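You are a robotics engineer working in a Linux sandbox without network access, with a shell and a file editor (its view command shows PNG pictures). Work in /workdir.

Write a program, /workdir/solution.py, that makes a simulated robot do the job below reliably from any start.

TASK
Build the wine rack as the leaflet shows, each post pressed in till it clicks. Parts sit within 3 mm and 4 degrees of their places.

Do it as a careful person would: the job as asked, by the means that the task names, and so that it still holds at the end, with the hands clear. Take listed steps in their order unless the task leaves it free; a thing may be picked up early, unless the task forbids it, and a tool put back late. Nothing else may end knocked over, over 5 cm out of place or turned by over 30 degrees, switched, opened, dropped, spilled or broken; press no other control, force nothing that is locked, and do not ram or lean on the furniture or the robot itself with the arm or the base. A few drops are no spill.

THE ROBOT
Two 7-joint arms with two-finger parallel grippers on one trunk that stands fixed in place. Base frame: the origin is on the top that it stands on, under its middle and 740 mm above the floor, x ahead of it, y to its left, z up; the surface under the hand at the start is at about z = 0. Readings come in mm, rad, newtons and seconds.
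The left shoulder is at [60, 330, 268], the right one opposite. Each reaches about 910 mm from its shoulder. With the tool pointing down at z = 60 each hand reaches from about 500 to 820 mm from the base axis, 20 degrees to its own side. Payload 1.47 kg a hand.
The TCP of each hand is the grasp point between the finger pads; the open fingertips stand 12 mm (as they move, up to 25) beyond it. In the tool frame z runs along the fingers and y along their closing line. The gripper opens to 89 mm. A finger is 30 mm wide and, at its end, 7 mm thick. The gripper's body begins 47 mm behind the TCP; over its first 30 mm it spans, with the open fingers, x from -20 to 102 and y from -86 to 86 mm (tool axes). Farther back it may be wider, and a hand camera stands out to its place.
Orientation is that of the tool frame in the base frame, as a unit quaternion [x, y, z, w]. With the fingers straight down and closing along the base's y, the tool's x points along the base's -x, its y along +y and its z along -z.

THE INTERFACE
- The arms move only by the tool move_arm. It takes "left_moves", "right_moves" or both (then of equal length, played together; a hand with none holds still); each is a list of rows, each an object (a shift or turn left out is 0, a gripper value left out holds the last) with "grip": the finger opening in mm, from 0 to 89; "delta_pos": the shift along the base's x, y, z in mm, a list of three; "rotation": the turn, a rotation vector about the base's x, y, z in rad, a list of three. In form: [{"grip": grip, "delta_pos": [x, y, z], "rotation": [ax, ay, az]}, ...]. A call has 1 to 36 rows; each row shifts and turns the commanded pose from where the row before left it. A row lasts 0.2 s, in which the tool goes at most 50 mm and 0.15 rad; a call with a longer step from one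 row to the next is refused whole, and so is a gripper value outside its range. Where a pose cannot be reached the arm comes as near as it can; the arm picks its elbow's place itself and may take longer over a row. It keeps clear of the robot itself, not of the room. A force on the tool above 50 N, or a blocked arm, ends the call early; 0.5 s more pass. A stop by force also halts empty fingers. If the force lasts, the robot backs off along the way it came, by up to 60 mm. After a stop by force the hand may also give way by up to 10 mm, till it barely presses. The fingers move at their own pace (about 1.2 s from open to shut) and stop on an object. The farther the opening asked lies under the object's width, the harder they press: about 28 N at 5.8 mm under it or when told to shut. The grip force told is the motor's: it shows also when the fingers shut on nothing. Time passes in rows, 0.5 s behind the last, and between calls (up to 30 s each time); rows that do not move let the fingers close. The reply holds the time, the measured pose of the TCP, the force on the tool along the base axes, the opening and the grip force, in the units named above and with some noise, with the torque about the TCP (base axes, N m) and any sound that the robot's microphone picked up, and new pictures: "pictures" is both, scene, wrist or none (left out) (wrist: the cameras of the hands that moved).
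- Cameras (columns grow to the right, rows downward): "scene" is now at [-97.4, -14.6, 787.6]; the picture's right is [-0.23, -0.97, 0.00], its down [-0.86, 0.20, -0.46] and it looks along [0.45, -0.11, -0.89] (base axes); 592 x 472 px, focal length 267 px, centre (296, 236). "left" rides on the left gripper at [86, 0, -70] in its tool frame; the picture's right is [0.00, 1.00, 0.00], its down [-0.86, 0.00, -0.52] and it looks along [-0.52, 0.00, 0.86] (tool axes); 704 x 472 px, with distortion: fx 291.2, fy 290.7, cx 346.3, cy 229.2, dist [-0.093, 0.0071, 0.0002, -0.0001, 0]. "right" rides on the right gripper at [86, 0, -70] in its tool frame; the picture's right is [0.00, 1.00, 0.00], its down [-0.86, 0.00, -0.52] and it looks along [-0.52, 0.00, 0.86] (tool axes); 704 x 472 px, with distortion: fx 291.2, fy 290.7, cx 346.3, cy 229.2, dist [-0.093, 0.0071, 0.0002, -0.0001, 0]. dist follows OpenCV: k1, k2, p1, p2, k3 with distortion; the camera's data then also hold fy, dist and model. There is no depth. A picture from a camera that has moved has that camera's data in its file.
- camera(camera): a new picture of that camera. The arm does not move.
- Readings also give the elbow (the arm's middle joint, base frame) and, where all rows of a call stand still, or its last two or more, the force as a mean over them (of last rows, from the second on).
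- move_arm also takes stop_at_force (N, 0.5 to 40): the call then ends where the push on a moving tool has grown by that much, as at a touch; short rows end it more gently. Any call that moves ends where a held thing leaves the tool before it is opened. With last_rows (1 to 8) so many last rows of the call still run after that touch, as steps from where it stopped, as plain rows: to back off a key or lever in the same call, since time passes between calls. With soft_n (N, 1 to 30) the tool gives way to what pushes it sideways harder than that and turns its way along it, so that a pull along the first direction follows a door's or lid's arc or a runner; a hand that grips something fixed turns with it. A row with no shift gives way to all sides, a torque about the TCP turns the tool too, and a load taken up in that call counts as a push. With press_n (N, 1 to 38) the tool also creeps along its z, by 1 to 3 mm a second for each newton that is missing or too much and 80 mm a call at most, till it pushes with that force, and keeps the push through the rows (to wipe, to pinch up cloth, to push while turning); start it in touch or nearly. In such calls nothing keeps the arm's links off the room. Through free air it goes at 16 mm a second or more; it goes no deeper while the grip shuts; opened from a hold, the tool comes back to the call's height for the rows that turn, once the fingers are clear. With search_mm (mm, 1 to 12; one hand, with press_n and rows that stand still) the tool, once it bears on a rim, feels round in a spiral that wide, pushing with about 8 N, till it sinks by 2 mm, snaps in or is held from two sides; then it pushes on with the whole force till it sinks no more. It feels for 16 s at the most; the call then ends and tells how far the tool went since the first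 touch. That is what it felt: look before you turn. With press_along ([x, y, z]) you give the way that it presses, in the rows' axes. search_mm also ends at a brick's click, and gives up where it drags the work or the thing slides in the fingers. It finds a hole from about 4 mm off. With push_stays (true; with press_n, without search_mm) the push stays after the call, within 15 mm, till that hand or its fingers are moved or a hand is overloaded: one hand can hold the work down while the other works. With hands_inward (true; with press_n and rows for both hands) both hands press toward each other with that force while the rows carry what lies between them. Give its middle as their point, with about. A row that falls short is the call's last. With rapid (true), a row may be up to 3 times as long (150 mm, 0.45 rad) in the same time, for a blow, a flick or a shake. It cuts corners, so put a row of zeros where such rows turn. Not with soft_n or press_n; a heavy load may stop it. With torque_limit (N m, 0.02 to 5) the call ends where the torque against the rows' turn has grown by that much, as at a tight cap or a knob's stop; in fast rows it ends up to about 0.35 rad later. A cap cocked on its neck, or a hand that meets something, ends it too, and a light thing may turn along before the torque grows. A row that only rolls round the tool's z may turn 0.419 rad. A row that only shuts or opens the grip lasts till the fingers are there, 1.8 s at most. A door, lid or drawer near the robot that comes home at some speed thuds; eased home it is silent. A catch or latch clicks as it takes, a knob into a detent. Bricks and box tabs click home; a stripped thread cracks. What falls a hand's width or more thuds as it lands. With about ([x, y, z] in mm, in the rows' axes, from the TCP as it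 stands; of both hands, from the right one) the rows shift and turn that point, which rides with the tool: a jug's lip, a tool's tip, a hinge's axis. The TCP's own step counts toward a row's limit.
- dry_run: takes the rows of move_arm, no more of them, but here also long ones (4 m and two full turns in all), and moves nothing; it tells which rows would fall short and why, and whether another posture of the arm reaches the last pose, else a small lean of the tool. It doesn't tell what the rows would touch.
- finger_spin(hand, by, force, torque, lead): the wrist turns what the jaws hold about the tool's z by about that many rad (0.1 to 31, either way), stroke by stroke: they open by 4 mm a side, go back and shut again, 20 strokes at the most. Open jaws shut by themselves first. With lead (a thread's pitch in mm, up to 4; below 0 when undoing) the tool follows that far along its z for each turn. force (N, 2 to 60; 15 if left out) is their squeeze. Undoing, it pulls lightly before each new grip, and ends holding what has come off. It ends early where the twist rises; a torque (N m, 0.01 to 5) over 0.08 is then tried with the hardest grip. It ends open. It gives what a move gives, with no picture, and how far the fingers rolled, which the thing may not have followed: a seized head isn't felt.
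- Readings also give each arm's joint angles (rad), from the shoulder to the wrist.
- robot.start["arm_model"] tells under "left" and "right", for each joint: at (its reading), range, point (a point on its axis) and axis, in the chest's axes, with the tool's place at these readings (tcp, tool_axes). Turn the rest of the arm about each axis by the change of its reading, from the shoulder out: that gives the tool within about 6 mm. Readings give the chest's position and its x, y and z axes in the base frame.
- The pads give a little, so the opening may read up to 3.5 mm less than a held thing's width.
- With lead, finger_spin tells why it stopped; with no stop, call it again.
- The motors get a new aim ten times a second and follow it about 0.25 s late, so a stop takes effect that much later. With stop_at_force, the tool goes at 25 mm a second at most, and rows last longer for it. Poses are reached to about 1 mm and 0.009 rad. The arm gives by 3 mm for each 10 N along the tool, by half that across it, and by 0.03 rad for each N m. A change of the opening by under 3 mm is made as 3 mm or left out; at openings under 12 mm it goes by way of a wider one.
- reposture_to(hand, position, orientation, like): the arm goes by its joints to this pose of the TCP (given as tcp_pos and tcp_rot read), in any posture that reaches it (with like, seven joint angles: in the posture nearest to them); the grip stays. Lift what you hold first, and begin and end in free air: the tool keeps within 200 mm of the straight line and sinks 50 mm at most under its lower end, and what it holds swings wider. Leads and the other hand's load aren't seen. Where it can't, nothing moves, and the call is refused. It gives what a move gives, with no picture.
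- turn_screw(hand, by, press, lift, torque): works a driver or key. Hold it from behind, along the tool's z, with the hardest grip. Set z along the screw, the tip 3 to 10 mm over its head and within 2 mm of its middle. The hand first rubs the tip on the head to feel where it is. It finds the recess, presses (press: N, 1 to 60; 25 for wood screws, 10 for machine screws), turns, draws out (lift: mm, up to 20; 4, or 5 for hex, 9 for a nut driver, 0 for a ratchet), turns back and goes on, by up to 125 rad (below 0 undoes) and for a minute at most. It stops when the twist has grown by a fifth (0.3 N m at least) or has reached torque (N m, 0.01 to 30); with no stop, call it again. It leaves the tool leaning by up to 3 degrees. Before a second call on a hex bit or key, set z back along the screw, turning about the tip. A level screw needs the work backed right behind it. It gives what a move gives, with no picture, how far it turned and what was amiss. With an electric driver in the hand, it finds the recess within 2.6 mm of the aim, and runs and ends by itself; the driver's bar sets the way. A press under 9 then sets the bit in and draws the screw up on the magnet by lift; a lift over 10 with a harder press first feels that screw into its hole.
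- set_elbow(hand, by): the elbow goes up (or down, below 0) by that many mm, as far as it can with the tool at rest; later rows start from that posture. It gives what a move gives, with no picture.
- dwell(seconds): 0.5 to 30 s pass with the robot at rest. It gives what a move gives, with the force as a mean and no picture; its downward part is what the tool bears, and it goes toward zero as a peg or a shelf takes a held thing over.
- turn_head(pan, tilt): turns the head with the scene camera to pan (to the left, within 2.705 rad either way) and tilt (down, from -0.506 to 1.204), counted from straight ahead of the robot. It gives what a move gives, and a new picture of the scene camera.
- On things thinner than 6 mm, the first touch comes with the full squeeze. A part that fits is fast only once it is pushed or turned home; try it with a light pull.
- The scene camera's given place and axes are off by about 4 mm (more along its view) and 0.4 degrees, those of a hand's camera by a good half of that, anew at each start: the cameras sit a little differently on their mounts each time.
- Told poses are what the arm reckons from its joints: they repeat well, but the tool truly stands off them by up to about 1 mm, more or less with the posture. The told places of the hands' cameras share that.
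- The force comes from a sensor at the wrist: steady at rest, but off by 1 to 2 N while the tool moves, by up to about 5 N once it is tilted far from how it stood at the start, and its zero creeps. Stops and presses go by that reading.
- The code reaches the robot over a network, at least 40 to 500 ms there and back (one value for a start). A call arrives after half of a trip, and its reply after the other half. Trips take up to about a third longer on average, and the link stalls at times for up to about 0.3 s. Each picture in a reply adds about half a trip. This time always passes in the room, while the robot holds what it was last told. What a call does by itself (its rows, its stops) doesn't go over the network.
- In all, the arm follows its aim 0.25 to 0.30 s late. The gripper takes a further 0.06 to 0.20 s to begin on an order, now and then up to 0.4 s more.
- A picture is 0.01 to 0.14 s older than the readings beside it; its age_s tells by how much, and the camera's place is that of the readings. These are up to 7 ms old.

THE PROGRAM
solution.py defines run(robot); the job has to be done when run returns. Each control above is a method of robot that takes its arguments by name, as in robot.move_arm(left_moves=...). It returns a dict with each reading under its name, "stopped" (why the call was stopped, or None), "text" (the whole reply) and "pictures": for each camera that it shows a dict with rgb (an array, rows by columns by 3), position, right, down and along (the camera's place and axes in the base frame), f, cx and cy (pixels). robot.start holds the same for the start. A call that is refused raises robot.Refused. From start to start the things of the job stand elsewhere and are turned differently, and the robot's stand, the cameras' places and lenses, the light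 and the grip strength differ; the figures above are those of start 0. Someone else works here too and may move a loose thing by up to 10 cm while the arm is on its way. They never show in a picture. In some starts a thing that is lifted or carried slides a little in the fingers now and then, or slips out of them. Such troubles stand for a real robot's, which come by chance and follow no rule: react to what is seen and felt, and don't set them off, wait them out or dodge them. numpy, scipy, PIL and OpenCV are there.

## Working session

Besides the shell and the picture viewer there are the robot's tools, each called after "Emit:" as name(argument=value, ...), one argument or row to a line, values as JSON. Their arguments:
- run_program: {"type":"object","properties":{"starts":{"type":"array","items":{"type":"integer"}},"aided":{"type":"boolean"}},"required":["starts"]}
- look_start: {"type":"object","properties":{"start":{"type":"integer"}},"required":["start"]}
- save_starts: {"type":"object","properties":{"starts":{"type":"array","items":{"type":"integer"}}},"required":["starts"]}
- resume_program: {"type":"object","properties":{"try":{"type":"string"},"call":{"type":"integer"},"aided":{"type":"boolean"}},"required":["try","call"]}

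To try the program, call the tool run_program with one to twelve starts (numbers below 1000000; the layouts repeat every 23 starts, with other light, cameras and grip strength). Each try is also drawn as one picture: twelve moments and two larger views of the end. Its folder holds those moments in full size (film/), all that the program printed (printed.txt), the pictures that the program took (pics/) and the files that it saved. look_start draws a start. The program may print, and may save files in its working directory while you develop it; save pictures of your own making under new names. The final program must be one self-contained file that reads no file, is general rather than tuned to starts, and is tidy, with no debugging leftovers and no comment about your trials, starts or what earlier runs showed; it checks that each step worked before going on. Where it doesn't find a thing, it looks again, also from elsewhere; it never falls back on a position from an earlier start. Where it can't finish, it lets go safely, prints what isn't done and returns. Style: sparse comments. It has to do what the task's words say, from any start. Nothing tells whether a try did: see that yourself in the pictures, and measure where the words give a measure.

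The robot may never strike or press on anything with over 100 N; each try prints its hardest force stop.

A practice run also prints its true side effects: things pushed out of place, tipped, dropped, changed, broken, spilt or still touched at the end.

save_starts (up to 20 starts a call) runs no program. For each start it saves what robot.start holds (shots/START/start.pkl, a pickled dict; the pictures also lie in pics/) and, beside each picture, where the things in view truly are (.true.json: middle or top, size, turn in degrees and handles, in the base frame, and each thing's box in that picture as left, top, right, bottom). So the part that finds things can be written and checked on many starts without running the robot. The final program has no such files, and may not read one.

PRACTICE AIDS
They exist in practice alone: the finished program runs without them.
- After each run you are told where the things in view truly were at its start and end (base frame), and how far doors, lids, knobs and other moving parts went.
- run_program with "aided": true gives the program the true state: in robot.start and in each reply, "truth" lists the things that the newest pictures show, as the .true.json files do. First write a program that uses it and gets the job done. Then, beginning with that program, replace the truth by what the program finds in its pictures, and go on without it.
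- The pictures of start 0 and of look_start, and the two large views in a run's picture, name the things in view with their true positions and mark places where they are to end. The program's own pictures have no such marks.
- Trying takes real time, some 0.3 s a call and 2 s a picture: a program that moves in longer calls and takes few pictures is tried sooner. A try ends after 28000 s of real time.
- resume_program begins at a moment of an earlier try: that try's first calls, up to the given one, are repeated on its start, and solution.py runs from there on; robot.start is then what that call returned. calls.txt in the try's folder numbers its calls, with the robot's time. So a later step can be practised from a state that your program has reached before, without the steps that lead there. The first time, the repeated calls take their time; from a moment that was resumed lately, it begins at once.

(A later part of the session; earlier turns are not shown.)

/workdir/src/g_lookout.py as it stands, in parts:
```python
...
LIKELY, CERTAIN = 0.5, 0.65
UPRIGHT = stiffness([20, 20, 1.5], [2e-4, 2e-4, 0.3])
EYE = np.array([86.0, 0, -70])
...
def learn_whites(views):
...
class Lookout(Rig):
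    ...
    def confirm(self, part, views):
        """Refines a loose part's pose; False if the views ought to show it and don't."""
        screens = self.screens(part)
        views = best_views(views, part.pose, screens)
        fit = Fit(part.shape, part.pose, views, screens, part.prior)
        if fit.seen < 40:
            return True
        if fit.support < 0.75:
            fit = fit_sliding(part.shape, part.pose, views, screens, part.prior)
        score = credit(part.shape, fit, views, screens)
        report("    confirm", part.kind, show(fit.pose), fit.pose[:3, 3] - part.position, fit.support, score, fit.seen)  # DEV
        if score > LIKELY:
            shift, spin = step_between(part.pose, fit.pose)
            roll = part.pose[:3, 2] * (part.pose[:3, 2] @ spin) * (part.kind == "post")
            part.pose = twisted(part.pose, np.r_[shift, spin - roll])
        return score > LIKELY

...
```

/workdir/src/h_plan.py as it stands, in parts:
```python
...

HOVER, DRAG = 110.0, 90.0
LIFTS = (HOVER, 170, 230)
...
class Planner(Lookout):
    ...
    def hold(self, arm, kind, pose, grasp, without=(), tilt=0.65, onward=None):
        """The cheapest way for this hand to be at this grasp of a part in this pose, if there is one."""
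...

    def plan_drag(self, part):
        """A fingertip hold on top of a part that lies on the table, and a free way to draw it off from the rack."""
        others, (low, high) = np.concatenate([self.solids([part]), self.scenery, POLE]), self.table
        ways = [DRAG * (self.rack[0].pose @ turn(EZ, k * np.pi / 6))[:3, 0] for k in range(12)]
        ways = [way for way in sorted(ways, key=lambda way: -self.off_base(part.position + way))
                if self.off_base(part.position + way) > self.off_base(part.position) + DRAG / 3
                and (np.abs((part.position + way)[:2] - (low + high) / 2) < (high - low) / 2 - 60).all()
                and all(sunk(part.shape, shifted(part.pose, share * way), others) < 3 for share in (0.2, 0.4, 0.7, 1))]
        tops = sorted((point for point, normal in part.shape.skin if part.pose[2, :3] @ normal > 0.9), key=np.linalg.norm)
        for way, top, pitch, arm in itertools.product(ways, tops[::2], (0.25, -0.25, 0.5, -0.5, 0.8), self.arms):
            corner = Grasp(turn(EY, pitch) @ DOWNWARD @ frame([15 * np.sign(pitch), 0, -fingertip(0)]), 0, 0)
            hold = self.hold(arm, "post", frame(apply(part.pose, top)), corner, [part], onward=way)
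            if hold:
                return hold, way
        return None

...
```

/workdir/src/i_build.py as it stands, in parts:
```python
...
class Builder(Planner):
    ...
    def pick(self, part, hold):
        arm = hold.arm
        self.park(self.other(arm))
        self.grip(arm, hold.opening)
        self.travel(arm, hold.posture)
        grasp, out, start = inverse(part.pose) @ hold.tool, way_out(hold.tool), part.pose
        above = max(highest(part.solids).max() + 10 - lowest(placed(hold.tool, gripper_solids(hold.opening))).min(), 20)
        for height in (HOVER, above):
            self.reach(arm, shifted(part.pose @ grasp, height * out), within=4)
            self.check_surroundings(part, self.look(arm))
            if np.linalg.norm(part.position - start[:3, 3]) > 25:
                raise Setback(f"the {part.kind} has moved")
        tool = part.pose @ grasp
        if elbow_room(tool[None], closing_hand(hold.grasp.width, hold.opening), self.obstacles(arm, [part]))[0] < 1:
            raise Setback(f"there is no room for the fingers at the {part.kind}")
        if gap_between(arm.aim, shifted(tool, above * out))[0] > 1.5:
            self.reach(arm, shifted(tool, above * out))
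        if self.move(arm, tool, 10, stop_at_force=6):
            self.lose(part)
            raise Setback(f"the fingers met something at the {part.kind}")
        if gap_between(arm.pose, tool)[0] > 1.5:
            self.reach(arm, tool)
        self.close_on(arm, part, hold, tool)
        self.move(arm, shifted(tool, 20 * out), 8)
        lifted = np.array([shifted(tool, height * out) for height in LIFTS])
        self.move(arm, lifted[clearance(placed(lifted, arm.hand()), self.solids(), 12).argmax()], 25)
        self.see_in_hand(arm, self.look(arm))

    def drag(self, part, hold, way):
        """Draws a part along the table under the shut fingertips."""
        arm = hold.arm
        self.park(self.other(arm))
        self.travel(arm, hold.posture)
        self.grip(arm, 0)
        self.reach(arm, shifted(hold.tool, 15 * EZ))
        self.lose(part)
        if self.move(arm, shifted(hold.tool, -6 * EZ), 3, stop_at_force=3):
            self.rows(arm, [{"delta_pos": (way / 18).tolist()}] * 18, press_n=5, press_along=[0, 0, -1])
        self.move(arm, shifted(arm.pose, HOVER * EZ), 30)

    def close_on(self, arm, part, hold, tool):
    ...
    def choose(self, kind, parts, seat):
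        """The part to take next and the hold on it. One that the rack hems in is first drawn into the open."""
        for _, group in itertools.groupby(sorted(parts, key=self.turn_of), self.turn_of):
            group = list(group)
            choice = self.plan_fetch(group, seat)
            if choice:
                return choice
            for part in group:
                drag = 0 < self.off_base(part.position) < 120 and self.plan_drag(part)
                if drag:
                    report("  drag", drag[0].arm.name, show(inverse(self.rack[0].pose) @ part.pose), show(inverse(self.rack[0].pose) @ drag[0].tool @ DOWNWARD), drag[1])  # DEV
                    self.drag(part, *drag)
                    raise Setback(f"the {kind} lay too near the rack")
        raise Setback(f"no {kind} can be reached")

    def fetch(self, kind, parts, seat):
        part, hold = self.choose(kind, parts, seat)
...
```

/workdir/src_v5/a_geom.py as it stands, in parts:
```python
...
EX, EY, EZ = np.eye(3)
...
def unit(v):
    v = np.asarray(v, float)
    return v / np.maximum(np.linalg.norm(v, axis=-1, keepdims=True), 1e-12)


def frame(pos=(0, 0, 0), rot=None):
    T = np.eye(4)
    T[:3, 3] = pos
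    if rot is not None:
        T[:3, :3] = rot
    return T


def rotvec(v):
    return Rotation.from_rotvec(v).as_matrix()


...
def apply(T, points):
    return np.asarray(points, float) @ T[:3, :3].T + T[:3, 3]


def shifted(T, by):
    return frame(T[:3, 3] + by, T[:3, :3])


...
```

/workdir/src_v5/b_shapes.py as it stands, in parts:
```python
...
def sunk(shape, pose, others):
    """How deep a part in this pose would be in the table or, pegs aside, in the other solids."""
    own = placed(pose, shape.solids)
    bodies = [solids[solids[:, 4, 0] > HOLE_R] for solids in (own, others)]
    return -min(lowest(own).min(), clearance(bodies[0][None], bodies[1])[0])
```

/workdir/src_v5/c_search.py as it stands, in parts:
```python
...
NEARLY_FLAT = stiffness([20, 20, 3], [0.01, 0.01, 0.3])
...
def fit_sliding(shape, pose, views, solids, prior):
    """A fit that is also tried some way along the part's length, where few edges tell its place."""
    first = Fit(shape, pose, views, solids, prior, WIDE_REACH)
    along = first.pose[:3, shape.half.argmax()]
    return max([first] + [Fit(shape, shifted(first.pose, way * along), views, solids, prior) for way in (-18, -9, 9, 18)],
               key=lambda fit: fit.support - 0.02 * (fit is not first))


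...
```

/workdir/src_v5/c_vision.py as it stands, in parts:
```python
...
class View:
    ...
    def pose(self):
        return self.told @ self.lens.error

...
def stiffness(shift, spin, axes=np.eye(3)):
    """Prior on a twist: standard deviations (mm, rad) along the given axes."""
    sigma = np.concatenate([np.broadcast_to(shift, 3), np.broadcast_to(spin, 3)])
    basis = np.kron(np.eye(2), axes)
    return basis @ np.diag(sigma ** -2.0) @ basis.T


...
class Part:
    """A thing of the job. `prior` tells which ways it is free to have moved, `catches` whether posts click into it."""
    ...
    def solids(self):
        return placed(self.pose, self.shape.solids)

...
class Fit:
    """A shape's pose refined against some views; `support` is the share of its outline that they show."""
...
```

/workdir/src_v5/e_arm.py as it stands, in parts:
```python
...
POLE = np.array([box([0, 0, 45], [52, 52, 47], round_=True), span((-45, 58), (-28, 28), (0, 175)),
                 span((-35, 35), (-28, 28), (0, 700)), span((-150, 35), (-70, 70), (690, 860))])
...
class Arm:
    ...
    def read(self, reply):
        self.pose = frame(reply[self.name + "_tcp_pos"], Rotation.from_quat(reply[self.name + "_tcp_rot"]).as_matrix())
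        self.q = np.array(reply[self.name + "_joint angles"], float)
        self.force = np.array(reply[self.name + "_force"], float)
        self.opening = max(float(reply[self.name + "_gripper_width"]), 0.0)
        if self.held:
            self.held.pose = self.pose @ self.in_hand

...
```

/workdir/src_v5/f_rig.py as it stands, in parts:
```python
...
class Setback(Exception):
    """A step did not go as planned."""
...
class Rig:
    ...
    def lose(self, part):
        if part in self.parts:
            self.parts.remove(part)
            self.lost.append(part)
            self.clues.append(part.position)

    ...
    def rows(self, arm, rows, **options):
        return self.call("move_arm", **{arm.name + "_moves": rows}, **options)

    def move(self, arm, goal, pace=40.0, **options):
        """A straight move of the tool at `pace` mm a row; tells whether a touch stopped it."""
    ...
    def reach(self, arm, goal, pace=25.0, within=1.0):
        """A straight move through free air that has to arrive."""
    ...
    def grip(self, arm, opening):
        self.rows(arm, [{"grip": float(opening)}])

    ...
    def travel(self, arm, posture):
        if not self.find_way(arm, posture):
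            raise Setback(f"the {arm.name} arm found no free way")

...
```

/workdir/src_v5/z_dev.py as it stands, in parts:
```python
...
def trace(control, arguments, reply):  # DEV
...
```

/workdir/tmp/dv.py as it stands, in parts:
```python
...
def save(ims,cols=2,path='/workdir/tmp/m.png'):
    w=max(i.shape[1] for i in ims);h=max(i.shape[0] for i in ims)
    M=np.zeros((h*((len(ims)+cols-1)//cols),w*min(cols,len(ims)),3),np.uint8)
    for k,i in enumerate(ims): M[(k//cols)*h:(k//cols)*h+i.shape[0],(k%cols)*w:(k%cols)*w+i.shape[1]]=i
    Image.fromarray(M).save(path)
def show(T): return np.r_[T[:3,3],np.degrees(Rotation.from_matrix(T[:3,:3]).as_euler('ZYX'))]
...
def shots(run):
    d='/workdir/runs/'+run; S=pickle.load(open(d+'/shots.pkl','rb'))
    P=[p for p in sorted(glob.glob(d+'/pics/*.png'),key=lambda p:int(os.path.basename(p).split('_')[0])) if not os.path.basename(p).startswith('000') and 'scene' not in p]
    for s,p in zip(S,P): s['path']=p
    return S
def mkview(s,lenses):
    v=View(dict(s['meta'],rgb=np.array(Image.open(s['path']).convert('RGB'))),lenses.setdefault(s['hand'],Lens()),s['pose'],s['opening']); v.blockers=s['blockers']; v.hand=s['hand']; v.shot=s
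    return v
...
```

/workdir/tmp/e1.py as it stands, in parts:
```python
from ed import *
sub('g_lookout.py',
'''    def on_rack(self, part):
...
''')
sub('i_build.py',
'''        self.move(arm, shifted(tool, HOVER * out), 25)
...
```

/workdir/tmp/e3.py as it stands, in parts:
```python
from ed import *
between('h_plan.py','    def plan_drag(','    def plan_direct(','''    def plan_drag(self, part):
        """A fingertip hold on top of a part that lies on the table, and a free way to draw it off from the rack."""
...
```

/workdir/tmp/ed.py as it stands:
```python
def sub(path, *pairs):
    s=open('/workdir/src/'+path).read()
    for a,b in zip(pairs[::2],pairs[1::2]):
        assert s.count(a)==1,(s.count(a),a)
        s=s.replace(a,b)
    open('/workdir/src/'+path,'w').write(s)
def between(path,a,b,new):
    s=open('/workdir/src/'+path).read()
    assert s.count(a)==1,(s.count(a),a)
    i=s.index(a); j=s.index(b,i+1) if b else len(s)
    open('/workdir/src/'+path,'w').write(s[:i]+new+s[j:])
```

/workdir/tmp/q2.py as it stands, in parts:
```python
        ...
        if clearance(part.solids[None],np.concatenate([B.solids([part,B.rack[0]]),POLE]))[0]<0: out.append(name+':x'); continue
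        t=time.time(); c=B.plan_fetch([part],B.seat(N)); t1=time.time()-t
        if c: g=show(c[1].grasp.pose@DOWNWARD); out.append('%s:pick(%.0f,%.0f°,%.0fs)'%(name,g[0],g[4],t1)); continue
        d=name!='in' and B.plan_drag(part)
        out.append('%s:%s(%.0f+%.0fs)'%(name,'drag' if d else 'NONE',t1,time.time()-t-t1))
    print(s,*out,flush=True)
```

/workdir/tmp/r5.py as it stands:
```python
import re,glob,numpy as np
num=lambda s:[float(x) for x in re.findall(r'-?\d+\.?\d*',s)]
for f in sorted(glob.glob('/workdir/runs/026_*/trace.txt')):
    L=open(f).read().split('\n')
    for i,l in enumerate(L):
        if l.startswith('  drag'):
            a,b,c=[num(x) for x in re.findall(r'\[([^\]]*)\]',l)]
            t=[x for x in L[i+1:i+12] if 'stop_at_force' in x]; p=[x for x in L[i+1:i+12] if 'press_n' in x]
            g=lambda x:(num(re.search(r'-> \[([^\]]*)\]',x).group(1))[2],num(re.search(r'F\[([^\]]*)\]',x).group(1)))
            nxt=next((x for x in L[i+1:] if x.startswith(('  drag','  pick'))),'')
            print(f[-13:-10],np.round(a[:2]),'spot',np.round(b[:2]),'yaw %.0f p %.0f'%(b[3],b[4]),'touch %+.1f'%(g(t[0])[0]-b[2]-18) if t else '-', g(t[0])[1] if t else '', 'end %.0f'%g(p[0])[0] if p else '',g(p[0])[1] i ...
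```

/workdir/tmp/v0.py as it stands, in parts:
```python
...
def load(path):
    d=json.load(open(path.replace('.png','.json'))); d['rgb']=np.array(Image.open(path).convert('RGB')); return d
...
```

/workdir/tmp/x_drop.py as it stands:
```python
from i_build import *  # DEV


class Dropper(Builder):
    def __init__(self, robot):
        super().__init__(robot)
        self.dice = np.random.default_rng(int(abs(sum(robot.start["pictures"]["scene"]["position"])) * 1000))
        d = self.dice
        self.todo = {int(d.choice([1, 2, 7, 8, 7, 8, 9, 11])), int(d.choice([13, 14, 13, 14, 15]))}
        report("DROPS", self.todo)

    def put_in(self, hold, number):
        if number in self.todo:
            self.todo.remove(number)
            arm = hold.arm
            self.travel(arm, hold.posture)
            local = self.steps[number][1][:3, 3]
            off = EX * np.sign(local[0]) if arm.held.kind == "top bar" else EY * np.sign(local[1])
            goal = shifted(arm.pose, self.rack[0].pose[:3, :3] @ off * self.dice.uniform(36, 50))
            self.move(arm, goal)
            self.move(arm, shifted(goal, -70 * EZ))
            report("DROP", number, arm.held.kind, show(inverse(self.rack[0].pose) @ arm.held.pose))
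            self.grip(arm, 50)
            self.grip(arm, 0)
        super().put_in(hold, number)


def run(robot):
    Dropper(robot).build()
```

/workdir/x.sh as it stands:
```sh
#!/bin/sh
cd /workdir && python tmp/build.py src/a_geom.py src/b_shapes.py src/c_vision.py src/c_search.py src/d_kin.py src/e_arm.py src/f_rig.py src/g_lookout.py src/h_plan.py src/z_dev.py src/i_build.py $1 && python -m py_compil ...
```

```bash
cd /workdir/tmp; cat > e4.py <<'E'
from ed import *
sub('g_lookout.py',
'''        fit = Fit(part.shape, part.pose, views, screens, part.prior)
        if fit.seen < 40:
            return True
        if fit.support < 0.75:
            fit = fit_sliding(part.shape, part.pose, views, screens, part.prior)
''','''        fit = unmoved = Fit(part.shape, part.pose, views, screens, part.prior + UNMOVED * (len(views) == 1))
        if fit.seen < 40:
            return True
        if fit.support < 0.75:
            fit = max(unmoved, fit_sliding(part.shape, part.pose, views, screens, part.prior),
                      key=lambda fit: fit.support + 0.06 * (fit is unmoved) - 0.04 * max(sunk(part.shape, fit.pose, screens) - 3, 0))
''',
'''UPRIGHT = stiffness''','''UNMOVED = stiffness([1.5, 1.5, 0.2], [0.01, 0.01, 0.05])
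UPRIGHT = stiffness''')
sub('i_build.py',
'''                    raise Setback(f"the {kind} lay too near the rack")
''','''                    raise Setback(f"the {kind} lay too near the rack")
        for part in parts:
            self.lose(part)
''',
'''        self.travel(arm, hold.posture)
        self.grip(arm, 0)
        self.reach(arm, shifted(hold.tool, 15 * EZ))
        self.lose(part)
        if self.move(arm, shifted(hold.tool, -6 * EZ), 3, stop_at_force=3):
            self.rows(arm, [{"delta_pos": (way / 18).tolist()}] * 18, press_n=5, press_along=[0, 0, -1])
''','''        self.grip(arm, 0)
        self.travel(arm, hold.posture)
        self.lose(part)
        self.reach(arm, shifted(hold.tool, 30 * EZ), within=3)
        if self.move(arm, shifted(hold.tool, -6 * EZ), 3, stop_at_force=3):
            self.rows(arm, [{}] * 10 + [{"delta_pos": (way / 26).tolist()}] * 26, press_n=6, press_along=[0, 0, -1])
''')
between('h_plan.py','        tops = sorted(','            corner = Grasp','''        tops = [part.pose[:3, :3] @ point for point, normal in part.shape.skin if part.pose[2, :3] @ normal > 0.9]
        leans = [*self.random.permutation([0.25, -0.25, 0.5, -0.5]), 0.8]
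        tries = ((way, top) for way in ways for top in sorted(tops, key=lambda top: np.linalg.norm(top + way / 6))[::2])
        for (way, top), pitch, arm in itertools.product(tries, leans, self.arms):
''')
sub('h_plan.py','frame(apply(part.pose, top)), corner','frame(part.position + top), corner')
E
python e4.py; cat > r7.py <<'E'
from dv import *
import g_lookout; g_lookout.report=lambda *a:None; g_lookout.show=show
import re,warnings; warnings.simplefilter('ignore')
res=[]
class K(g_lookout.Lookout):
    def __init__(s): pass
for run in sys.argv[1:]:
    S=shots(run); byn={s['n']:s for s in S}; L=open(f'/workdir/runs/{run}/trace.txt').read().split('\n')
    n=0; first=None; ref=None
    for l in L:
        m=re.match(r'   #(\d+) ',l)
        if m: n=int(m.group(1))
        if l.startswith('STEP') and first is None: first=n
        if l.startswith('    confirm top bar') and n+1 in byn and float(l.split()[-1])<220 and first:
            s=byn[n+1]
            if ref is None: ref=[(p,Part(k,p,NEARLY_FLAT)) for k,p,h in next(x for x in S if x['n']>first and sum(k=='top bar' for k,_,_ in x['parts'])==2)['parts'] if k=='top bar']
            got=np.array([float(x) for x in re.findall(r'\[([^\]]*)\]',l)[0].split()])
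            p0,bar=min(ref,key=lambda p:np.linalg.norm(p[0][:3,3]-got[:3]))
            if np.linalg.norm(p0[:3,3]-got[:3])>28: continue
            v=mkview(s,{}); v.lens.error=s['error']; g_lookout.learn_whites([v])
            B=K(); B.parts=[Part(k,p) for k,p,h in s['parts'] if not(k=='top bar' and np.linalg.norm(p[:3,3]-got[:3])<30)]+[bar]
            ok=B.confirm(bar,[v]); d=bar.position-p0[:3,3]
            res.append([np.linalg.norm(got[:3]-p0[:3,3]),float(l.split()[-2]),np.linalg.norm(d),d[2],ok,int(run[-3:].strip('t')),n+1])
r=np.array(res); np.save('r7_%s.npy'%sys.argv[1],r)
E
(timeout 550 python r7.py $(cd ../runs; ls -d 026_*) > r6a.txt 2>&1 & timeout 550 python r7.py $(cd ../runs; ls -d 021_*) > r6b.txt 2>&1; wait); tail -n 3 r6a.txt; tail -n 3 r6b.txt; python - <<'E'
import numpy as np,glob
np.set_printoptions(precision=2,suppress=True)
r=np.concatenate([np.load(f) for f in glob.glob('r7_*.npy')]); print(len(r))
for n,i in (('old',0),('new',2)): print(n,'shift pct',np.percentile(r[:,i],[50,80,95,99,100]))
print('old lost',(r[:,1]<=.5).sum(),'new lost',(r[:,4]==0).sum()); print(r[(r[:,4]==0)|(r[:,2]>5)][:30])
E
```

```text
282
old shift pct [ 2.18  4.77  9.46 16.92 24.62]
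new shift pct [ 0.87  1.54  3.69  6.49 19.63]
old lost 1 new lost 37
[[  2.99   0.79   0.5   -0.16   0.    79.   155.  ]
 [  3.61   0.98   0.49  -0.2    0.    79.   222.  ]
 [  1.08   0.93   0.65  -0.15   0.    79.   359.  ]
 [ 15.77   0.03   0.69  -0.02   0.    83.   526.  ]
 [  1.25   0.99   0.49  -0.06   0.    84.   112.  ]
 [  7.88   0.65   0.69   0.01   0.    84.   368.  ]
 [  8.14   0.86   8.36   5.75   1.    84.   412.  ]
 [  1.32   0.89   5.94   5.7    1.    84.   543.  ]
 [  2.89   0.96   0.72  -0.06   0.    86.    60.  ]
 [  4.2    0.9    0.72  -0.06   0.    86.    62.  ]
 [  3.41   0.74   0.69  -0.33   0.    86.   198.  ]
 [  3.32   0.86   0.69  -0.33   0.    86.   200.  ]
 [  8.51   0.98   0.58  -0.38   0.    86.   220.  ]
 [  0.46   0.98   0.58  -0.38   0.    86.   444.  ]
 [  0.58   0.95   0.58  -0.38   0.    86.   446.  ]
 [  2.06   0.94   0.18  -0.     0.    88.   107.  ]
 [  2.7    0.94   0.43  -0.42   0.    89.   308.  ]
 [  3.93   0.95   0.57  -0.04   0.    90.    44.  ]
 [  1.     0.98   1.13  -0.07   0.    90.   250.  ]
 [  7.78   0.84  19.63  -5.69   1.    90.   315.  ]
 [  4.73   0.84   0.     0.     0.   124.   144.  ]
 [  1.76   0.86   0.63  -0.02   0.   124.   666.  ]
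 [  2.12   0.97   0.31  -0.09   0.   125.   264.  ]
 [  2.28   0.98   0.31  -0.09   0.   125.   266.  ]
 [  7.47   0.85   5.49  -4.21   1.   125.   288.  ]
 [  2.73   0.93   5.94  -3.92   1.   125.   561.  ]
 [  0.95   0.95   1.67   0.01   0.   126.   480.  ]
 [  9.67   0.92   8.54  -5.21   1.   129.   571.  ]
 [ 10.59   0.87   6.05  -5.14   1.   129.   616.  ]
 [  3.6    0.83   1.25  -0.07   0.   132.    47.  ]]
```

```bash
cd /workdir/tmp; python - <<'E'
s=open('r7.py').read()
s=s.replace("n=0; first=None; ref=None","n=0; first=None; ref=None; LS={}; g_lookout.learn_whites([mkview(x,LS) for x in S[:12]])")
s=s.replace("v=mkview(s,{}); v.lens.error=s['error']; g_lookout.learn_whites([v])","v=mkview(s,LS); v.lens.error=s['error']")
s=s.replace("g_lookout.report=lambda *a:None","LAST=[0,0]; g_lookout.report=lambda *a:LAST.__setitem__(slice(0,2),a[4:6])").replace("n+1])\n","n+1,*LAST])\n")
open('r7.py','w').write(s)
E
(timeout 550 python r7.py $(cd ../runs; ls -d 026_*) > r6a.txt 2>&1 & timeout 550 python r7.py $(cd ../runs; ls -d 021_*) > r6b.txt 2>&1; wait); tail -n 3 r6a.txt; tail -n 3 r6b.txt; python - <<'E'
import numpy as np,glob
np.set_printoptions(precision=2,suppress=True)
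r=np.concatenate([np.load(f) for f in glob.glob('r7_*.npy')]); print(len(r))
for n,i in (('old',0),('new',2)): print(n,'shift pct',np.percentile(r[:,i],[50,80,95,99,100]))
print('old lost',(r[:,1]<=.5).sum(),'new lost',(r[:,4]==0).sum()); print(r[(r[:,4]==0)|(r[:,2]>5)][:30])
E
```

```text
282
old shift pct [ 2.18  4.77  9.46 16.92 24.62]
new shift pct [ 0.97  1.72  4.36  7.01 19.53]
old lost 1 new lost 1
[[ 15.77   0.03   0.69  -0.02   0.    83.   526.     0.12   0.03]
 [  8.14   0.86   8.5    5.88   1.    84.   412.     0.86   0.86]
 [  1.32   0.89   6.12   5.83   1.    84.   543.     0.76   0.76]
 [  7.78   0.84  19.53  -5.66   1.    90.   315.     0.84   0.84]
 [  7.47   0.85   5.49  -4.21   1.   125.   288.     0.85   0.85]
 [  2.73   0.93   5.94  -3.92   1.   125.   561.     0.85   0.85]
 [  9.67   0.92   8.54  -5.2    1.   129.   571.     0.89   0.89]
 [ 10.59   0.87   6.05  -5.13   1.   129.   616.     0.87   0.87]
 [  8.38   0.83   5.29  -2.91   1.   132.   151.     0.82   0.82]
 [  5.15   0.86   5.5   -2.89   1.   132.   420.     0.86   0.86]
 [  4.38   0.9    5.1   -3.81   1.   136.   108.     0.87   0.87]
 [  5.71   0.97   5.89  -0.24   1.   138.   497.     0.93   0.93]
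 [  7.27   0.94   6.67  -5.61   1.   138.   499.     0.9    0.9 ]]
```

```bash
cd /workdir; sed -i 's/0.06 \* (fit is unmoved)/0.1 * (fit is unmoved)/' src/g_lookout.py; cd tmp; timeout 200 python q2.py 14 0 3; cd ..; ./x.sh tmp/x_drop.py
```

```text
0 in:NONE(7+0s) s+:drag(7+0s) s-:drag(7+0s) e+:drag(6+0s) e-:drag(6+0s)
3 in:NONE(7+0s) s+:drag(7+0s) s-:drag(7+0s) e+:drag(7+0s) e-:drag(7+0s)
```

Emit:
run_program(
  starts=[124,127,131,134,135,136],
)

```text
start 124: the program ran to its end; ended at 1079 s after 593 calls; force stops 0; side effects: none; picture: runs/027_start124/film.png
truly, at the start (base frame, mm): wine rack base middle [257.0, -35.0, 18.0], turned -134.0 degrees; neck rail middle [267.0, 163.0, 18.0], turned -5.0 degrees; bottle rail middle [305.0, -238.0, 18.0], turned -4.0 degrees; neck rail middle [350.0, 212.0, 18.0], turned 0.0 degrees; bottle rail middle [353.0, -305.0, 18.0], turned 0.0 degrees; neck rail middle [315.0, 262.0, 18.0], turned -3.0 degrees; bottle rail middle [389.0, -361.0, 18.0], turned 0.0 degrees; top bar middle [602.0, 269.0, 16.0], turned 30.0 degrees; top bar middle [371.0, -581.0, 16.0], turned -50.0 degrees; rack post middle [245.0, 335.0, 51.0], turned -90.0 degrees; rack post middle [310.0, 335.0, 51.0], turned -90.0 degrees; rack post middle [245.0, -415.0, 51.0], turned -90.0 degrees; rack post middle [310.0, -415.0, 51.0], turned -90.0 degrees; rack post middle [375.0, 335.0, 51.0], turned -90.0 degrees; rack post middle [440.0, 335.0, 51.0], turned -90.0 degrees; rack post middle [375.0, -415.0, 51.0], turned -90.0 degrees
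truly, at the end (base frame, mm): wine rack base middle [257.0, -36.0, 18.0], turned -134.0 degrees; neck rail middle [304.0, -81.0, 40.0], turned -134.0 degrees; bottle rail middle [210.0, 9.0, 142.0], turned 46.0 degrees; neck rail middle [303.0, -81.0, 142.0], turned 46.0 degrees; bottle rail middle [210.0, 9.0, 40.0], turned 46.0 degrees; neck rail middle [303.0, -82.0, 244.0], turned 46.0 degrees; bottle rail middle [209.0, 8.0, 244.0], turned 46.0 degrees; top bar middle [180.0, -116.0, 264.0], turned -134.0 degrees; top bar middle [332.0, 42.0, 264.0], turned -134.0 degrees; rack post middle [379.0, -2.0, 193.0], turned -148.0 degrees; rack post middle [133.0, -70.0, 193.0], turned -168.0 degrees; rack post middle [286.0, 87.0, 193.0], turned -7.0 degrees; rack post middle [380.0, -2.0, 91.0], turned -27.0 degrees; rack post middle [286.0, 88.0, 91.0], turned -137.0 degrees; rack post middle [227.0, -161.0, 193.0], turned -158.0 degrees; rack post middle [133.0, -70.0, 91.0], turned 0.0 degrees
The wine rack is built.

start 127: the program ran to its end; ended at 1134 s after 692 calls; force stops 0; side effects: none; picture: runs/027_start127/film.png
truly, at the start (base frame, mm): wine rack base middle [462.0, 7.0, 18.0], turned 2.0 degrees; neck rail middle [442.0, 142.0, 18.0], turned 175.0 degrees; bottle rail middle [365.0, -201.0, 18.0], turned -19.0 degrees; neck rail middle [486.0, 205.0, 18.0], turned -173.0 degrees; bottle rail middle [386.0, -329.0, 18.0], turned -8.0 degrees; neck rail middle [390.0, 275.0, 18.0], turned -178.0 degrees; bottle rail middle [176.0, -125.0, 18.0], turned 105.0 degrees; top bar middle [141.0, 54.0, 16.0], turned -68.0 degrees; top bar middle [144.0, -484.0, 16.0], turned 165.0 degrees; rack post middle [245.0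, 335.0, 51.0], turned -90.0 degrees; rack post middle [310.0, 335.0, 51.0], turned -90.0 degrees; rack post middle [245.0, -415.0, 51.0], turned -90.0 degrees; rack post middle [310.0, -415.0, 51.0], turned -90.0 degrees; rack post middle [375.0, 335.0, 51.0], turned -90.0 degrees; rack post middle [440.0, 335.0, 51.0], turned -90.0 degrees; rack post middle [375.0, -415.0, 51.0], turned -90.0 degrees
truly, at the end (base frame, mm): wine rack base middle [462.0, 7.0, 18.0], turned 2.0 degrees; neck rail middle [464.0, -58.0, 40.0], turned -178.0 degrees; bottle rail middle [459.0, 72.0, 40.0], turned 2.0 degrees; neck rail middle [464.0, -58.0, 142.0], turned -178.0 degrees; bottle rail middle [459.0, 72.0, 142.0], turned 2.0 degrees; neck rail middle [464.0, -58.0, 244.0], turned -178.0 degrees; bottle rail middle [459.0, 72.0, 244.0], turned 2.0 degrees; top bar middle [351.0, 3.0, 264.0], turned 2.0 degrees; top bar middle [572.0, 10.0, 264.0], turned 2.0 degrees; rack post middle [349.0, 68.0, 193.0], turned -110.0 degrees; rack post middle [354.0, -63.0, 91.0], turned 177.0 degrees; rack post middle [349.0, 67.0, 91.0], turned -88.0 degrees; rack post middle [354.0, -63.0, 193.0], turned -14.0 degrees
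The wine rack is built.

start 131: the program ran to its end; ended at 952 s after 599 calls; force stops 0; side effects: none; picture: runs/027_start131/film.png
truly, at the start (base frame, mm): wine rack base middle [347.0, 60.0, 18.0], turned 110.0 degrees; neck rail middle [348.0, 256.0, 18.0], turned 1.0 degrees; bottle rail middle [350.0, -135.0, 18.0], turned 0.0 degrees; neck rail middle [398.0, 311.0, 18.0], turned -3.0 degrees; bottle rail middle [167.0, -190.0, 18.0], turned 0.0 degrees; neck rail middle [347.0, 368.0, 18.0], turned -6.0 degrees; bottle rail middle [327.0, -255.0, 18.0], turned -1.0 degrees; top bar middle [326.0, 588.0, 16.0], turned 82.0 degrees; top bar middle [314.0, -462.0, 16.0], turned -78.0 degrees; rack post middle [245.0, 435.0, 51.0], turned -90.0 degrees; rack post middle [310.0, 435.0, 51.0], turned -90.0 degrees; rack post middle [245.0, -315.0, 51.0], turned -90.0 degrees; rack post middle [310.0, -315.0, 51.0], turned -90.0 degrees; rack post middle [375.0, 435.0, 51.0], turned -90.0 degrees; rack post middle [440.0, 435.0, 51.0], turned -90.0 degrees; rack post middle [375.0, -315.0, 51.0], turned -90.0 degrees
truly, at the end (base frame, mm): wine rack base middle [344.0, 60.0, 18.0], turned 109.0 degrees; neck rail middle [406.0, 82.0, 142.0], turned -70.0 degrees; bottle rail middle [283.0, 39.0, 40.0], turned 109.0 degrees; neck rail middle [406.0, 82.0, 40.0], turned -71.0 degrees; bottle rail middle [282.0, 39.0, 142.0], turned -71.0 degrees; neck rail middle [405.0, 83.0, 244.0], turned 109.0 degrees; bottle rail middle [282.0, 39.0, 244.0], turned 109.0 degrees; top bar middle [380.0, -43.0, 264.0], turned -71.0 degrees; top bar middle [307.0, 165.0, 264.0], turned 109.0 degrees; rack post middle [246.0, 143.0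, 193.0], turned -161.0 degrees; rack post middle [246.0, 143.0, 91.0], turned -62.0 degrees; rack post middle [442.0, -21.0, 193.0], turned -46.0 degrees; rack post middle [319.0, -65.0, 91.0], turned -154.0 degrees; rack post middle [369.0, 186.0, 91.0], turned -137.0 degrees; rack post middle [369.0, 186.0, 193.0], turned -21.0 degrees; rack post middle [318.0, -65.0, 193.0], turned -44.0 degrees
The wine rack is built.

start 134: the program ran to its end; ended at 885 s after 495 calls; force stops 0; side effects: none; picture: runs/027_start134/film.png
truly, at the start (base frame, mm): wine rack base middle [309.0, 63.0, 18.0], turned 174.0 degrees; neck rail middle [511.0, 229.0, 18.0], turned -1.0 degrees; bottle rail middle [301.0, -96.0, 18.0], turned 12.0 degrees; neck rail middle [194.0, 231.0, 18.0], turned -2.0 degrees; bottle rail middle [199.0, -195.0, 18.0], turned 0.0 degrees; neck rail middle [400.0, 338.0, 18.0], turned 21.0 degrees; bottle rail middle [295.0, -242.0, 18.0], turned 0.0 degrees; top bar middle [293.0, 495.0, 20.0], turned -90.0 degrees; top bar middle [280.0, -458.0, 18.0], turned 147.0 degrees; rack post middle [195.0, 435.0, 51.0], turned -90.0 degrees; rack post middle [260.0, 435.0, 51.0], turned -90.0 degrees; rack post middle [195.0, -315.0, 51.0], turned -90.0 degrees; rack post middle [260.0, -315.0, 51.0], turned -90.0 degrees; rack post middle [325.0, 435.0, 51.0], turned -90.0 degrees; rack post middle [390.0, 435.0, 51.0], turned -90.0 degrees; rack post middle [325.0, -315.0, 51.0], turned -90.0 degrees
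truly, at the end (base frame, mm): wine rack base middle [308.0, 63.0, 18.0], turned 174.0 degrees; neck rail middle [316.0, 128.0, 142.0], turned -6.0 degrees; bottle rail middle [301.0, -2.0, 142.0], turned -6.0 degrees; neck rail middle [315.0, 128.0, 40.0], turned -6.0 degrees; bottle rail middle [301.0, -2.0, 40.0], turned -6.0 degrees; neck rail middle [323.0, 163.0, 18.0], turned -6.0 degrees; bottle rail middle [295.0, -242.0, 18.0], turned 0.0 degrees; top bar middle [293.0, 495.0, 20.0], turned -90.0 degrees; top bar middle [280.0, -458.0, 18.0], turned 147.0 degrees; rack post middle [192.0, 10.0, 193.0], turned 166.0 degrees; rack post middle [206.0, 140.0, 193.0], turned -138.0 degrees; rack post middle [411.0, -14.0, 193.0], turned -96.0 degrees; rack post middle [425.0, 116.0, 91.0], turned 36.0 degrees; rack post middle [410.0, -14.0, 91.0], turned -155.0 degrees; rack post middle [206.0, 140.0, 91.0], turned -156.0 degrees; rack post middle [425.0, 116.0, 193.0], turned -42.0 degrees
Not done, as the neck rail lay too near the rack. Still to be put in: 1 x neck rail, 1 x bottle rail, 2 x top bar

start 135: the program ran to its end; ended at 961 s after 570 calls; force stops 0; side effects: none; picture: runs/027_start135/film.png
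truly, at the start (base frame, mm): wine rack base middle [293.0, -19.0, 18.0], turned -38.0 degrees; neck rail middle [532.0, 110.0, 18.0], turned 92.0 degrees; bottle rail middle [360.0, -222.0, 18.0], turned 0.0 degrees; neck rail middle [232.0, 224.0, 18.0], turned -1.0 degrees; bottle rail middle [334.0, -275.0, 18.0], turned 6.0 degrees; neck rail middle [374.0, 279.0, 18.0], turned 0.0 degrees; bottle rail middle [292.0, -340.0, 18.0], turned 5.0 degrees; top bar middle [343.0, 395.0, 20.0], turned -90.0 degrees; top bar middle [278.0, -577.0, 16.0], turned 76.0 degrees; rack post middle [245.0, 335.0, 51.0], turned -90.0 degrees; rack post middle [310.0, 335.0, 51.0], turned -90.0 degrees; rack post middle [245.0, -415.0, 51.0], turned -90.0 degrees; rack post middle [310.0, -415.0, 51.0], turned -90.0 degrees; rack post middle [375.0, 335.0, 51.0], turned -90.0 degrees; rack post middle [440.0, 335.0, 51.0], turned -90.0 degrees; rack post middle [375.0, -415.0, 51.0], turned -90.0 degrees
truly, at the end (base frame, mm): wine rack base middle [293.0, -19.0, 18.0], turned -38.0 degrees; neck rail middle [332.0, 33.0, 142.0], turned -38.0 degrees; bottle rail middle [254.0, -70.0, 40.0], turned -38.0 degrees; neck rail middle [333.0, 33.0, 40.0], turned -38.0 degrees; bottle rail middle [254.0, -71.0, 142.0], turned -38.0 degrees; neck rail middle [332.0, 34.0, 244.0], turned -38.0 degrees; bottle rail middle [254.0, -71.0, 244.0], turned 142.0 degrees; top bar middle [206.0, 49.0, 264.0], turned 143.0 degrees; top bar middle [380.0, -86.0, 264.0], turned 143.0 degrees; rack post middle [167.0, -3.0, 91.0], turned -113.0 degrees; rack post middle [246.0, 100.0, 91.0], turned -174.0 degrees; rack post middle [167.0, -3.0, 193.0], turned 7.0 degrees; rack post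 middle [420.0, -34.0, 193.0], turned 23.0 degrees; rack post middle [420.0, -34.0, 91.0], turned -118.0 degrees; rack post middle [341.0, -138.0, 91.0], turned -166.0 degrees; rack post middle [245.0, 100.0, 193.0], turned 78.0 degrees
The wine rack is built.

start 136: the program ran to its end; ended at 832 s after 502 calls; force stops 0; side effects: none; picture: runs/027_start136/film.png
truly, at the start (base frame, mm): wine rack base middle [390.0, -133.0, 18.0], turned 66.0 degrees; neck rail middle [350.0, 55.0, 18.0], turned 0.0 degrees; bottle rail middle [515.0, -453.0, 18.0], turned 94.0 degrees; neck rail middle [126.0, 64.0, 18.0], turned 80.0 degrees; bottle rail middle [285.0, -415.0, 18.0], turned -15.0 degrees; neck rail middle [358.0, 171.0, 18.0], turned 1.0 degrees; bottle rail middle [327.0, -660.0, 18.0], turned 9.0 degrees; top bar middle [368.0, 110.0, 16.0], turned 77.0 degrees; top bar middle [343.0, -575.0, 20.0], turned -90.0 degrees; rack post middle [245.0, 235.0, 51.0], turned -90.0 degrees; rack post middle [310.0, 235.0, 51.0], turned -90.0 degrees; rack post middle [245.0, -515.0, 51.0], turned -90.0 degrees; rack post middle [375.0, 235.0, 51.0], turned -90.0 degrees; rack post middle [440.0, 235.0, 51.0], turned -90.0 degrees; rack post middle [440.0, -515.0, 51.0], turned -90.0 degrees
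truly, at the end (base frame, mm): wine rack base middle [384.0, -135.0, 18.0], turned 67.0 degrees; neck rail middle [444.0, -160.0, 40.0], turned -113.0 degrees; bottle rail middle [324.0, -111.0, 40.0], turned 67.0 degrees; neck rail middle [445.0, -160.0, 142.0], turned 67.0 degrees; bottle rail middle [325.0, -111.0, 142.0], turned -113.0 degrees; neck rail middle [445.0, -161.0, 244.0], turned -113.0 degrees; bottle rail middle [284.0, -97.0, 20.0], turned 68.0 degrees; top bar middle [368.0, 110.0, 16.0], turned 77.0 degrees; top bar middle [343.0, -575.0, 20.0], turned -90.0 degrees; rack post middle [402.0, -262.0, 91.0], turned -147.0 degrees; rack post middle [367.0, -9.0, 91.0], turned -96.0 degrees; rack post middle [367.0, -10.0, 193.0], turned 2.0 degrees; rack post middle [487.0, -59.0, 193.0], turned -32.0 degrees; rack post middle [282.0, -212.0, 91.0], turned -142.0 degrees; rack post middle [487.0, -59.0, 91.0], turned -109.0 degrees; rack post middle [282.0, -213.0, 193.0], turned -27.0 degrees
Not done, as no bottle rail can be reached. Still to be put in: 1 x bottle rail, 2 x top bar
```

```bash
cd /workdir; sed -i "s#runs/026_#runs/'+__import__('sys').argv[1]+'_#" tmp/r5.py; python tmp/r5.py 027; for s in 127 134 136; do echo "== $s"; grep -E "^(DROP |SETBACK)" runs/027_start$s/trace.txt | sed -E 's/ +/ /g; s/\.[0-9]+//g' | cut -c1-100 | uniq -c | head -14; done
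```

```text
124 [   1. -105.] spot [   3. -112.] yaw -76 p 46 touch -0.5 [-0.1, -0.3, 1.0] end 31 [-0.2, -0.2, -0.1]   drag 
124 [   0. -126.] spot [  -2. -114.] yaw 104 p -14 touch -0.7 [-0.9, 0.7, 1.2] end 49 [-2.7, 2.7, 6.2]   pick 
127 [  0. 111.] spot [  0. 107.] yaw -92 p 29 touch +0.6 [0.0, -0.8, 0.9] end 54 [0.0, -1.2, 0.7]   pick 
131 [   0. -115.] spot [  -0. -108.] yaw 101 p -29 touch +0.7 [0.1, -0.2, 0.3] end 28 [-4.4, -0.8, 7.7]   drag 
131 [  -1. -127.] spot [  -3. -120.] yaw 131 p -29 touch +0.6 [0.2, 0.0, 1.8] end 49 [0.1, -0.3, 0.1]   pick 
134 [   1. -106.] spot [   8. -102.] yaw 96 p -14 touch +6.0 [-0.7, -0.6, 0.5] end 27 [-1.1, -2.0, 2.3]   drag 
134 [   0. -104.] spot [   9. -107.] yaw 66 p -29 touch -0.0 [-1.1, -0.8, -0.7] end 28 [-2.0, -4.1, 6.1]   drag 
134 [  -1. -102.] spot [   7. -106.] yaw 96 p -29 touch +0.2 [-0.7, 0.0, -0.7] end 28 [-1.7, -4.8, 5.6]   drag 
134 [  -1. -105.] spot [   8. -108.] yaw 66 p -29 touch +0.3 [-0.8, -0.4, -0.3] end 28 [-1.5, -4.0, 5.2]   drag 
134 [  -2. -105.] spot [   7. -108.] yaw 66 p -29 touch +0.1 [-1.3, -0.3, 0.0] end 28 [-1.6, -3.8, 5.4]   drag 
134 [  -2. -105.] spot [   7. -108.] yaw 66 p -29 touch +0.2 [-0.9, -0.4, -0.2] end 28 [-1.8, -3.8, 4.8]   drag 
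134 [  -3. -102.] spot [   2. -113.] yaw -114 p 46 touch +0.3 [-1.3, -0.4, 0.0] end 28 [-1.7, -1.6, 0.3] 
135 [  2. 106.] spot [  3. 103.] yaw -82 p -14 touch +7.3 [-0.8, 0.5, 1.3] end 28 [-0.3, 3.5, 6.2]   drag 
135 [  2. 106.] spot [  3. 103.] yaw -82 p -14 touch +7.3 [-0.8, 0.5, 1.3] end 30 [-0.1, 0.3, 0.4]   drag 
135 [ -1. 105.] spot [-100.  107.] yaw 128 p 46 touch +1.0 [-0.5, -1.7, 0.9] end 61 [-0.3, -1.0, 0.3]   pick 
136 [ -5. 113.] spot [ -8. 116.] yaw -67 p 14 touch +0.9 [0.4, -0.2, 0.9] end 40 [0.3, 0.0, 0.3]   pick 
== 127
      1 DROP 8 bottle rail [ -0 103 164 -179 0 0]
      1 SETBACK the bottle rail slipped out of the left hand
      1 SETBACK the bottle rail lay too near the rack
      1 SETBACK the bottle rail slipped out of the right hand
      1 DROP 13 neck rail [ 1. -103 266 -0 0 -0]
      1 SETBACK the neck rail slipped out of the right hand
      1 SETBACK the neck rail can't be made out in the hand
      1 SETBACK the neck rail slipped out of the left hand
== 134
      1 SETBACK a neck rail is not where it was
      1 DROP 7 neck rail [ 1 -111 164 0 0 -0]
      1 SETBACK the neck rail slipped out of the right hand
      1 DROP 13 neck rail [ 0 -108 266 -179 -0. -0]
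      1 SETBACK the neck rail slipped out of the left hand
      7 SETBACK the neck rail lay too near the rack
== 136
      1 DROP 8 bottle rail [ 0 102 164 179 -0 0]
      1 SETBACK the bottle rail slipped out of the right hand
      1 SETBACK the bottle rail lay too near the rack
      1 DROP 14 bottle rail [ -0 114 265 -0 0 0]
      1 SETBACK the bottle rail slipped out of the right hand
      1 SETBACK there is no room for the fingers at the bottle rail
      6 SETBACK no bottle rail can be reached
```

```bash
cd /workdir/tmp; grep -v "^   #" ../runs/027_start136/trace.txt | grep -A14 "DROP 14" | cut -c1-200 | sed -E 's/ +/ /g' | grep -v "rack \["; echo; grep -v "^   #" ../runs/027_start136/trace.txt | grep -E "identify|confirm bottle" | tail -5 | sed -E 's/ +/ /g' | cut -c1-220; python - <<'E' 2>/dev/null
from dv import *
S=shots('027_start136'); P=S[-1]['parts']; base=[p for k,p,h in P if k=='base'][0]
print([(k,show(inverse(base)@p).round().tolist()) for k,p,h in P if 'bottle' in k], [ (k,show(p).round().tolist()) for k,p,h in P if k in('holder',)])
E
```

```text
DROP 14 bottle rail [ -0.24 114.36 265.96 -0.18 0.12 0.05]
SETBACK the bottle rail slipped out of the right hand
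 identify bottle rail [ 273.59 -102.88 35.84 -114.97 13.66 1.48] [ 277.06 -102.73 18. -111.47 0. -180. ] [0.26 0.37 0.38 0.28 0.39 0.3 0.34 0.34 0.39 0.33 0.39 0.31] [0.38 0.49 0.4
 identify bottle rail [ 333.95 -128.4 88.48 65.58 -2.55 5.06] [ 328.23 -116.44 55.8 68.47 3.53 2.75] [0.34 0.43 0.34 0.36 0.43 0.32 0.33 0.45 0.41 0.39 0.44 0.37] [0.51 0.64 0.4
 identify bottle rail [339.81 -98.53 165.93 62.95 -0.41 0.87] [ 331.35 -113.8 18. 63.46 0. -180. ] [0.36 0.44 0.43 0.39 0.27 0.26 0.26 0.26 0.31 0.28 0.31 0.26] [0.29 0.34 0.51] 4 0
 identify bottle rail [ 319.05 -60.01 120.13 -114.54 4.05 0.89] [ 310.91 -77.27 120.7 -112.1 2.51 179.77] [0.28 0.33 0.24 0.27 0.24 0.23 0.26 0.28 0.25 0.22 0.22 0.24] [0.38 0.33 0.3
 identify bottle rail [ 256.49 -139.58 25.99 -114.97 13.66 1.48] [ 267.08 -128.13 18. -111.6 0. 180. ] [0.27 0.3 0.27 0.24 0.29 0.28 0.32 0.32 0.22 0.27 0.33 0.27] [0.29 0.33 0.4
 identify bottle rail [351.16 -90.5 90.33 65.58 -2.55 5.06] [352.37 -94.09 94.17 60.71 -12.91 97.49] [0.23 0.33 0.31 0.35 0.37 0.34 0.4 0.4 0.4 0.33 0.42 0.38] [0.42 0.42 0.45] 3 0.67
 identify bottle rail [358.76 -61.42 166.22 62.95 -0.41 0.87] [358.08 -65.31 166.65 62.66 -3.32 -92.66] [0.26 0.28 0.26 0.31 0.22 0.25 0.28 0.27 0.27 0.26 0.28 0.24] [0.31 0.29 0.27] 4 0.44
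 identify bottle rail [ 290.68 -66.18 45.68 -114.97 13.66 1.48] [ 282.95 -91.87 11. -115.88 0. -90. ] [0.2 0.36 0.28 0.25 0.24 0.27 0.23 0.27 0.28 0.3 0.24 0.23] [0.37 0.41 0.4
 identify bottle rail [ 316.74 -166.3 86.62 65.58 -2.55 5.06] [ 320.43 -175.07 106.47 68.62 3.35 -176.44] [0.2 0.22 0.22 0.16 0.33 0.29 0.34 0.37 0.33 0.31 0.36 0.32] [0.35 0.36 0.3
 identify bottle rail [ 320.86 -135.64 165.63 62.95 -0.41 0.87] [ 326.41 -119.01 18. 65.57 0. 180. ] [0.41 0.42 0.37 0.29 0.26 0.24 0.24 0.28 0.25 0.29 0.28 0.27] [0.47 0.32 0.5
 identify bottle rail [ 281.72 -106.73 36.06 -114.97 13.66 1.48] [ 280.54 -103.97 11. -114.22 0. -90. ] [0.39 0.43 0.49 0.48 0.38 0.35 0.44 0.37 0.39 0.39 0.38 0.42] [0.48 0.48 0.4
 identify bottle rail [ 325.77 -124.72 89.27 65.58 -2.55 5.06] [ 325.78 -119.35 18. 67.47 -0. -180. ] [0.41 0.82 0.61 0.52 0.37 0.38 0.29 0.43 0.34 0.38 0.32 0.37] [0.52 0.66 0.8

 identify bottle rail [276.52 -97.86 17.19 67.18 -2.56 1.07] [283.87 -97.79 21.38 68.42 -0.05 46.13] [0.29 0.37 0.4 0.52 0.34 0.77 0.66 0.45 0.36 0.47 0.45 0.32] [0.53 0.66 0.86] 4 0.92
 identify bottle rail [276.29 -98.18 16.36 67.22 -1.85 1.89] [283.69 -97.79 21.08 68.43 -0. 46.07] [0.29 0.35 0.4 0.51 0.32 0.87 0.66 0.48 0.37 0.49 0.45 0.31] [0.51 0.68 0.88] 4 0.88
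 identify bottle rail [ 276.69 -97.75 18.33 -112.9 1.47 -1.44] [ 283.67 -97.92 21.37 -111.57 0.08 -45.96] [0.27 0.35 0.53 0.4 0.36 0.32 0.43 0.52 0.35 0.41 0.65 0.86] [0.52 0.86 0.86] 4 0.89
 identify bottle rail [276.67 -98.01 14.79 66.83 -2.16 -1.26] [283.59 -97.97 21.33 68.43 -0.08 45.98] [0.31 0.37 0.4 0.52 0.33 0.61 0.64 0.39 0.37 0.46 0.45 0.33] [0.87 0.52 0.68] 4 0.91
 identify bottle rail [276.43 -97.87 14.4 66.93 -0.69 -1.57] [283.67 -97.91 21.32 68.42 -0.04 46.03] [0.26 0.37 0.39 0.52 0.33 0.62 0.66 0.42 0.37 0.39 0.44 0.37] [0.87 0.53 0.65] 4 0.86
[('bottle rail', [0.0, 65.0, 22.0, 0.0, 0.0, 0.0]), ('bottle rail', [0.0, 65.0, 124.0, -0.0, 0.0, -0.0])] [('holder', [343.0, 235.0, 9.0, 0.0, -0.0, -0.0]), ('holder', [343.0, -516.0, 9.0, 180.0, 0.0, -0.0])]
```

```bash
cd /workdir/tmp; cat > e5.py <<'E'
from ed import *
between('h_plan.py','    def plan_drag(','        leans = ','''    def plan_drag(self, part):
        """A fingertip hold on top of a part, and a free way to draw it off from the rack, lengthwise if that can be."""
        others, (low, high) = np.concatenate([self.solids([part]), self.scenery, POLE]), self.table
        length, off = part.pose[:3, part.shape.half.argmax()], part.position - self.rack[0].position
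        ways = [DRAG * rotvec(EZ * k * np.pi / 6) @ unit(length * [1, 1, 0]) for k in range(12)]
        ways = [way for way in sorted(ways, key=lambda way: -abs(way @ length) - way @ unit(off) / 10)
                if np.linalg.norm(off + way) > np.linalg.norm(off) + 30
                and (np.abs((part.position + way)[:2] - (low + high) / 2) < (high - low) / 2 - 60).all()
                and all(sunk(part.shape, shifted(part.pose, share * way), others) < 4 for share in (0.2, 0.4, 0.7, 1))]
        tops = [part.pose[:3, :3] @ point for point, normal in part.shape.skin if part.pose[2, :3] @ normal > 0.6]
''')
sub('h_plan.py','HOVER, DRAG = 110.0, 90.0','HOVER, DRAG = 110.0, 120.0','np.linalg.norm(top + way / 6))[::2])','np.linalg.norm(top + way / 8) - top[2])[::3])')
sub('i_build.py','[{}] * 10 + [{"delta_pos": (way / 26).tolist()}] * 26','[{}] * 9 + [{"delta_pos": (way / 27).tolist()}] * 27')
E
python e5.py; sed -i "s/'drag' if d else 'NONE'/'drag%s'%np.round(B.rack[0].pose[:3,:2].T@d[1]).astype(int) if d else 'NONE'/; s/c=B.plan_fetch(\[part\],B.seat(N))/c=None/" q2.py;  timeout 500 python q2.py 14 0 1 2 3 7 12 19 21
```

```text
0 in:NONE(0+0s) s+:drag[-120    0](0+0s) s-:drag[120   0](0+0s) e+:drag[  0 120](0+0s) e-:drag[  0 120](0+0s)
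1 in:NONE(0+0s) s+:NONE(0+2s) s-:drag[120   0](0+0s) e+:drag[  0 120](0+0s) e-:drag[  0 120](0+0s)
2 in:NONE(0+0s) s+:drag[-120    0](0+0s) s-:drag[120   0](0+0s) e+:drag[  0 120](0+0s) e-:drag[  0 120](0+1s)
3 in:NONE(0+0s) s+:drag[-120    0](0+0s) s-:drag[120   0](0+0s) e+:drag[  0 120](0+0s) e-:drag[-104   60](0+2s)
7 in:NONE(0+0s) s+:NONE(0+1s) s-:drag[120   0](0+0s) e+:drag[   0 -120](0+0s) e-:drag[   0 -120](0+1s)
12 in:NONE(0+0s) s+:drag[-120    0](0+0s) s-:drag[120   0](0+0s) e+:drag[  0 120](0+1s) e-:drag[  0 120](0+0s)
19 in:NONE(0+0s) s+:drag[-120    0](0+0s) s-:drag[120   0](0+0s) e+:drag[  0 120](0+1s) e-:drag[  0 120](0+0s)
21 in:NONE(0+0s) s+:drag[-120    0](0+0s) s-:drag[120   0](0+0s) e+:drag[  0 120](0+0s) e-:drag[  0 120](0+0s)
```

```bash
cd /workdir; ./x.sh tmp/x_drop.py
```

```text
(no output)
```

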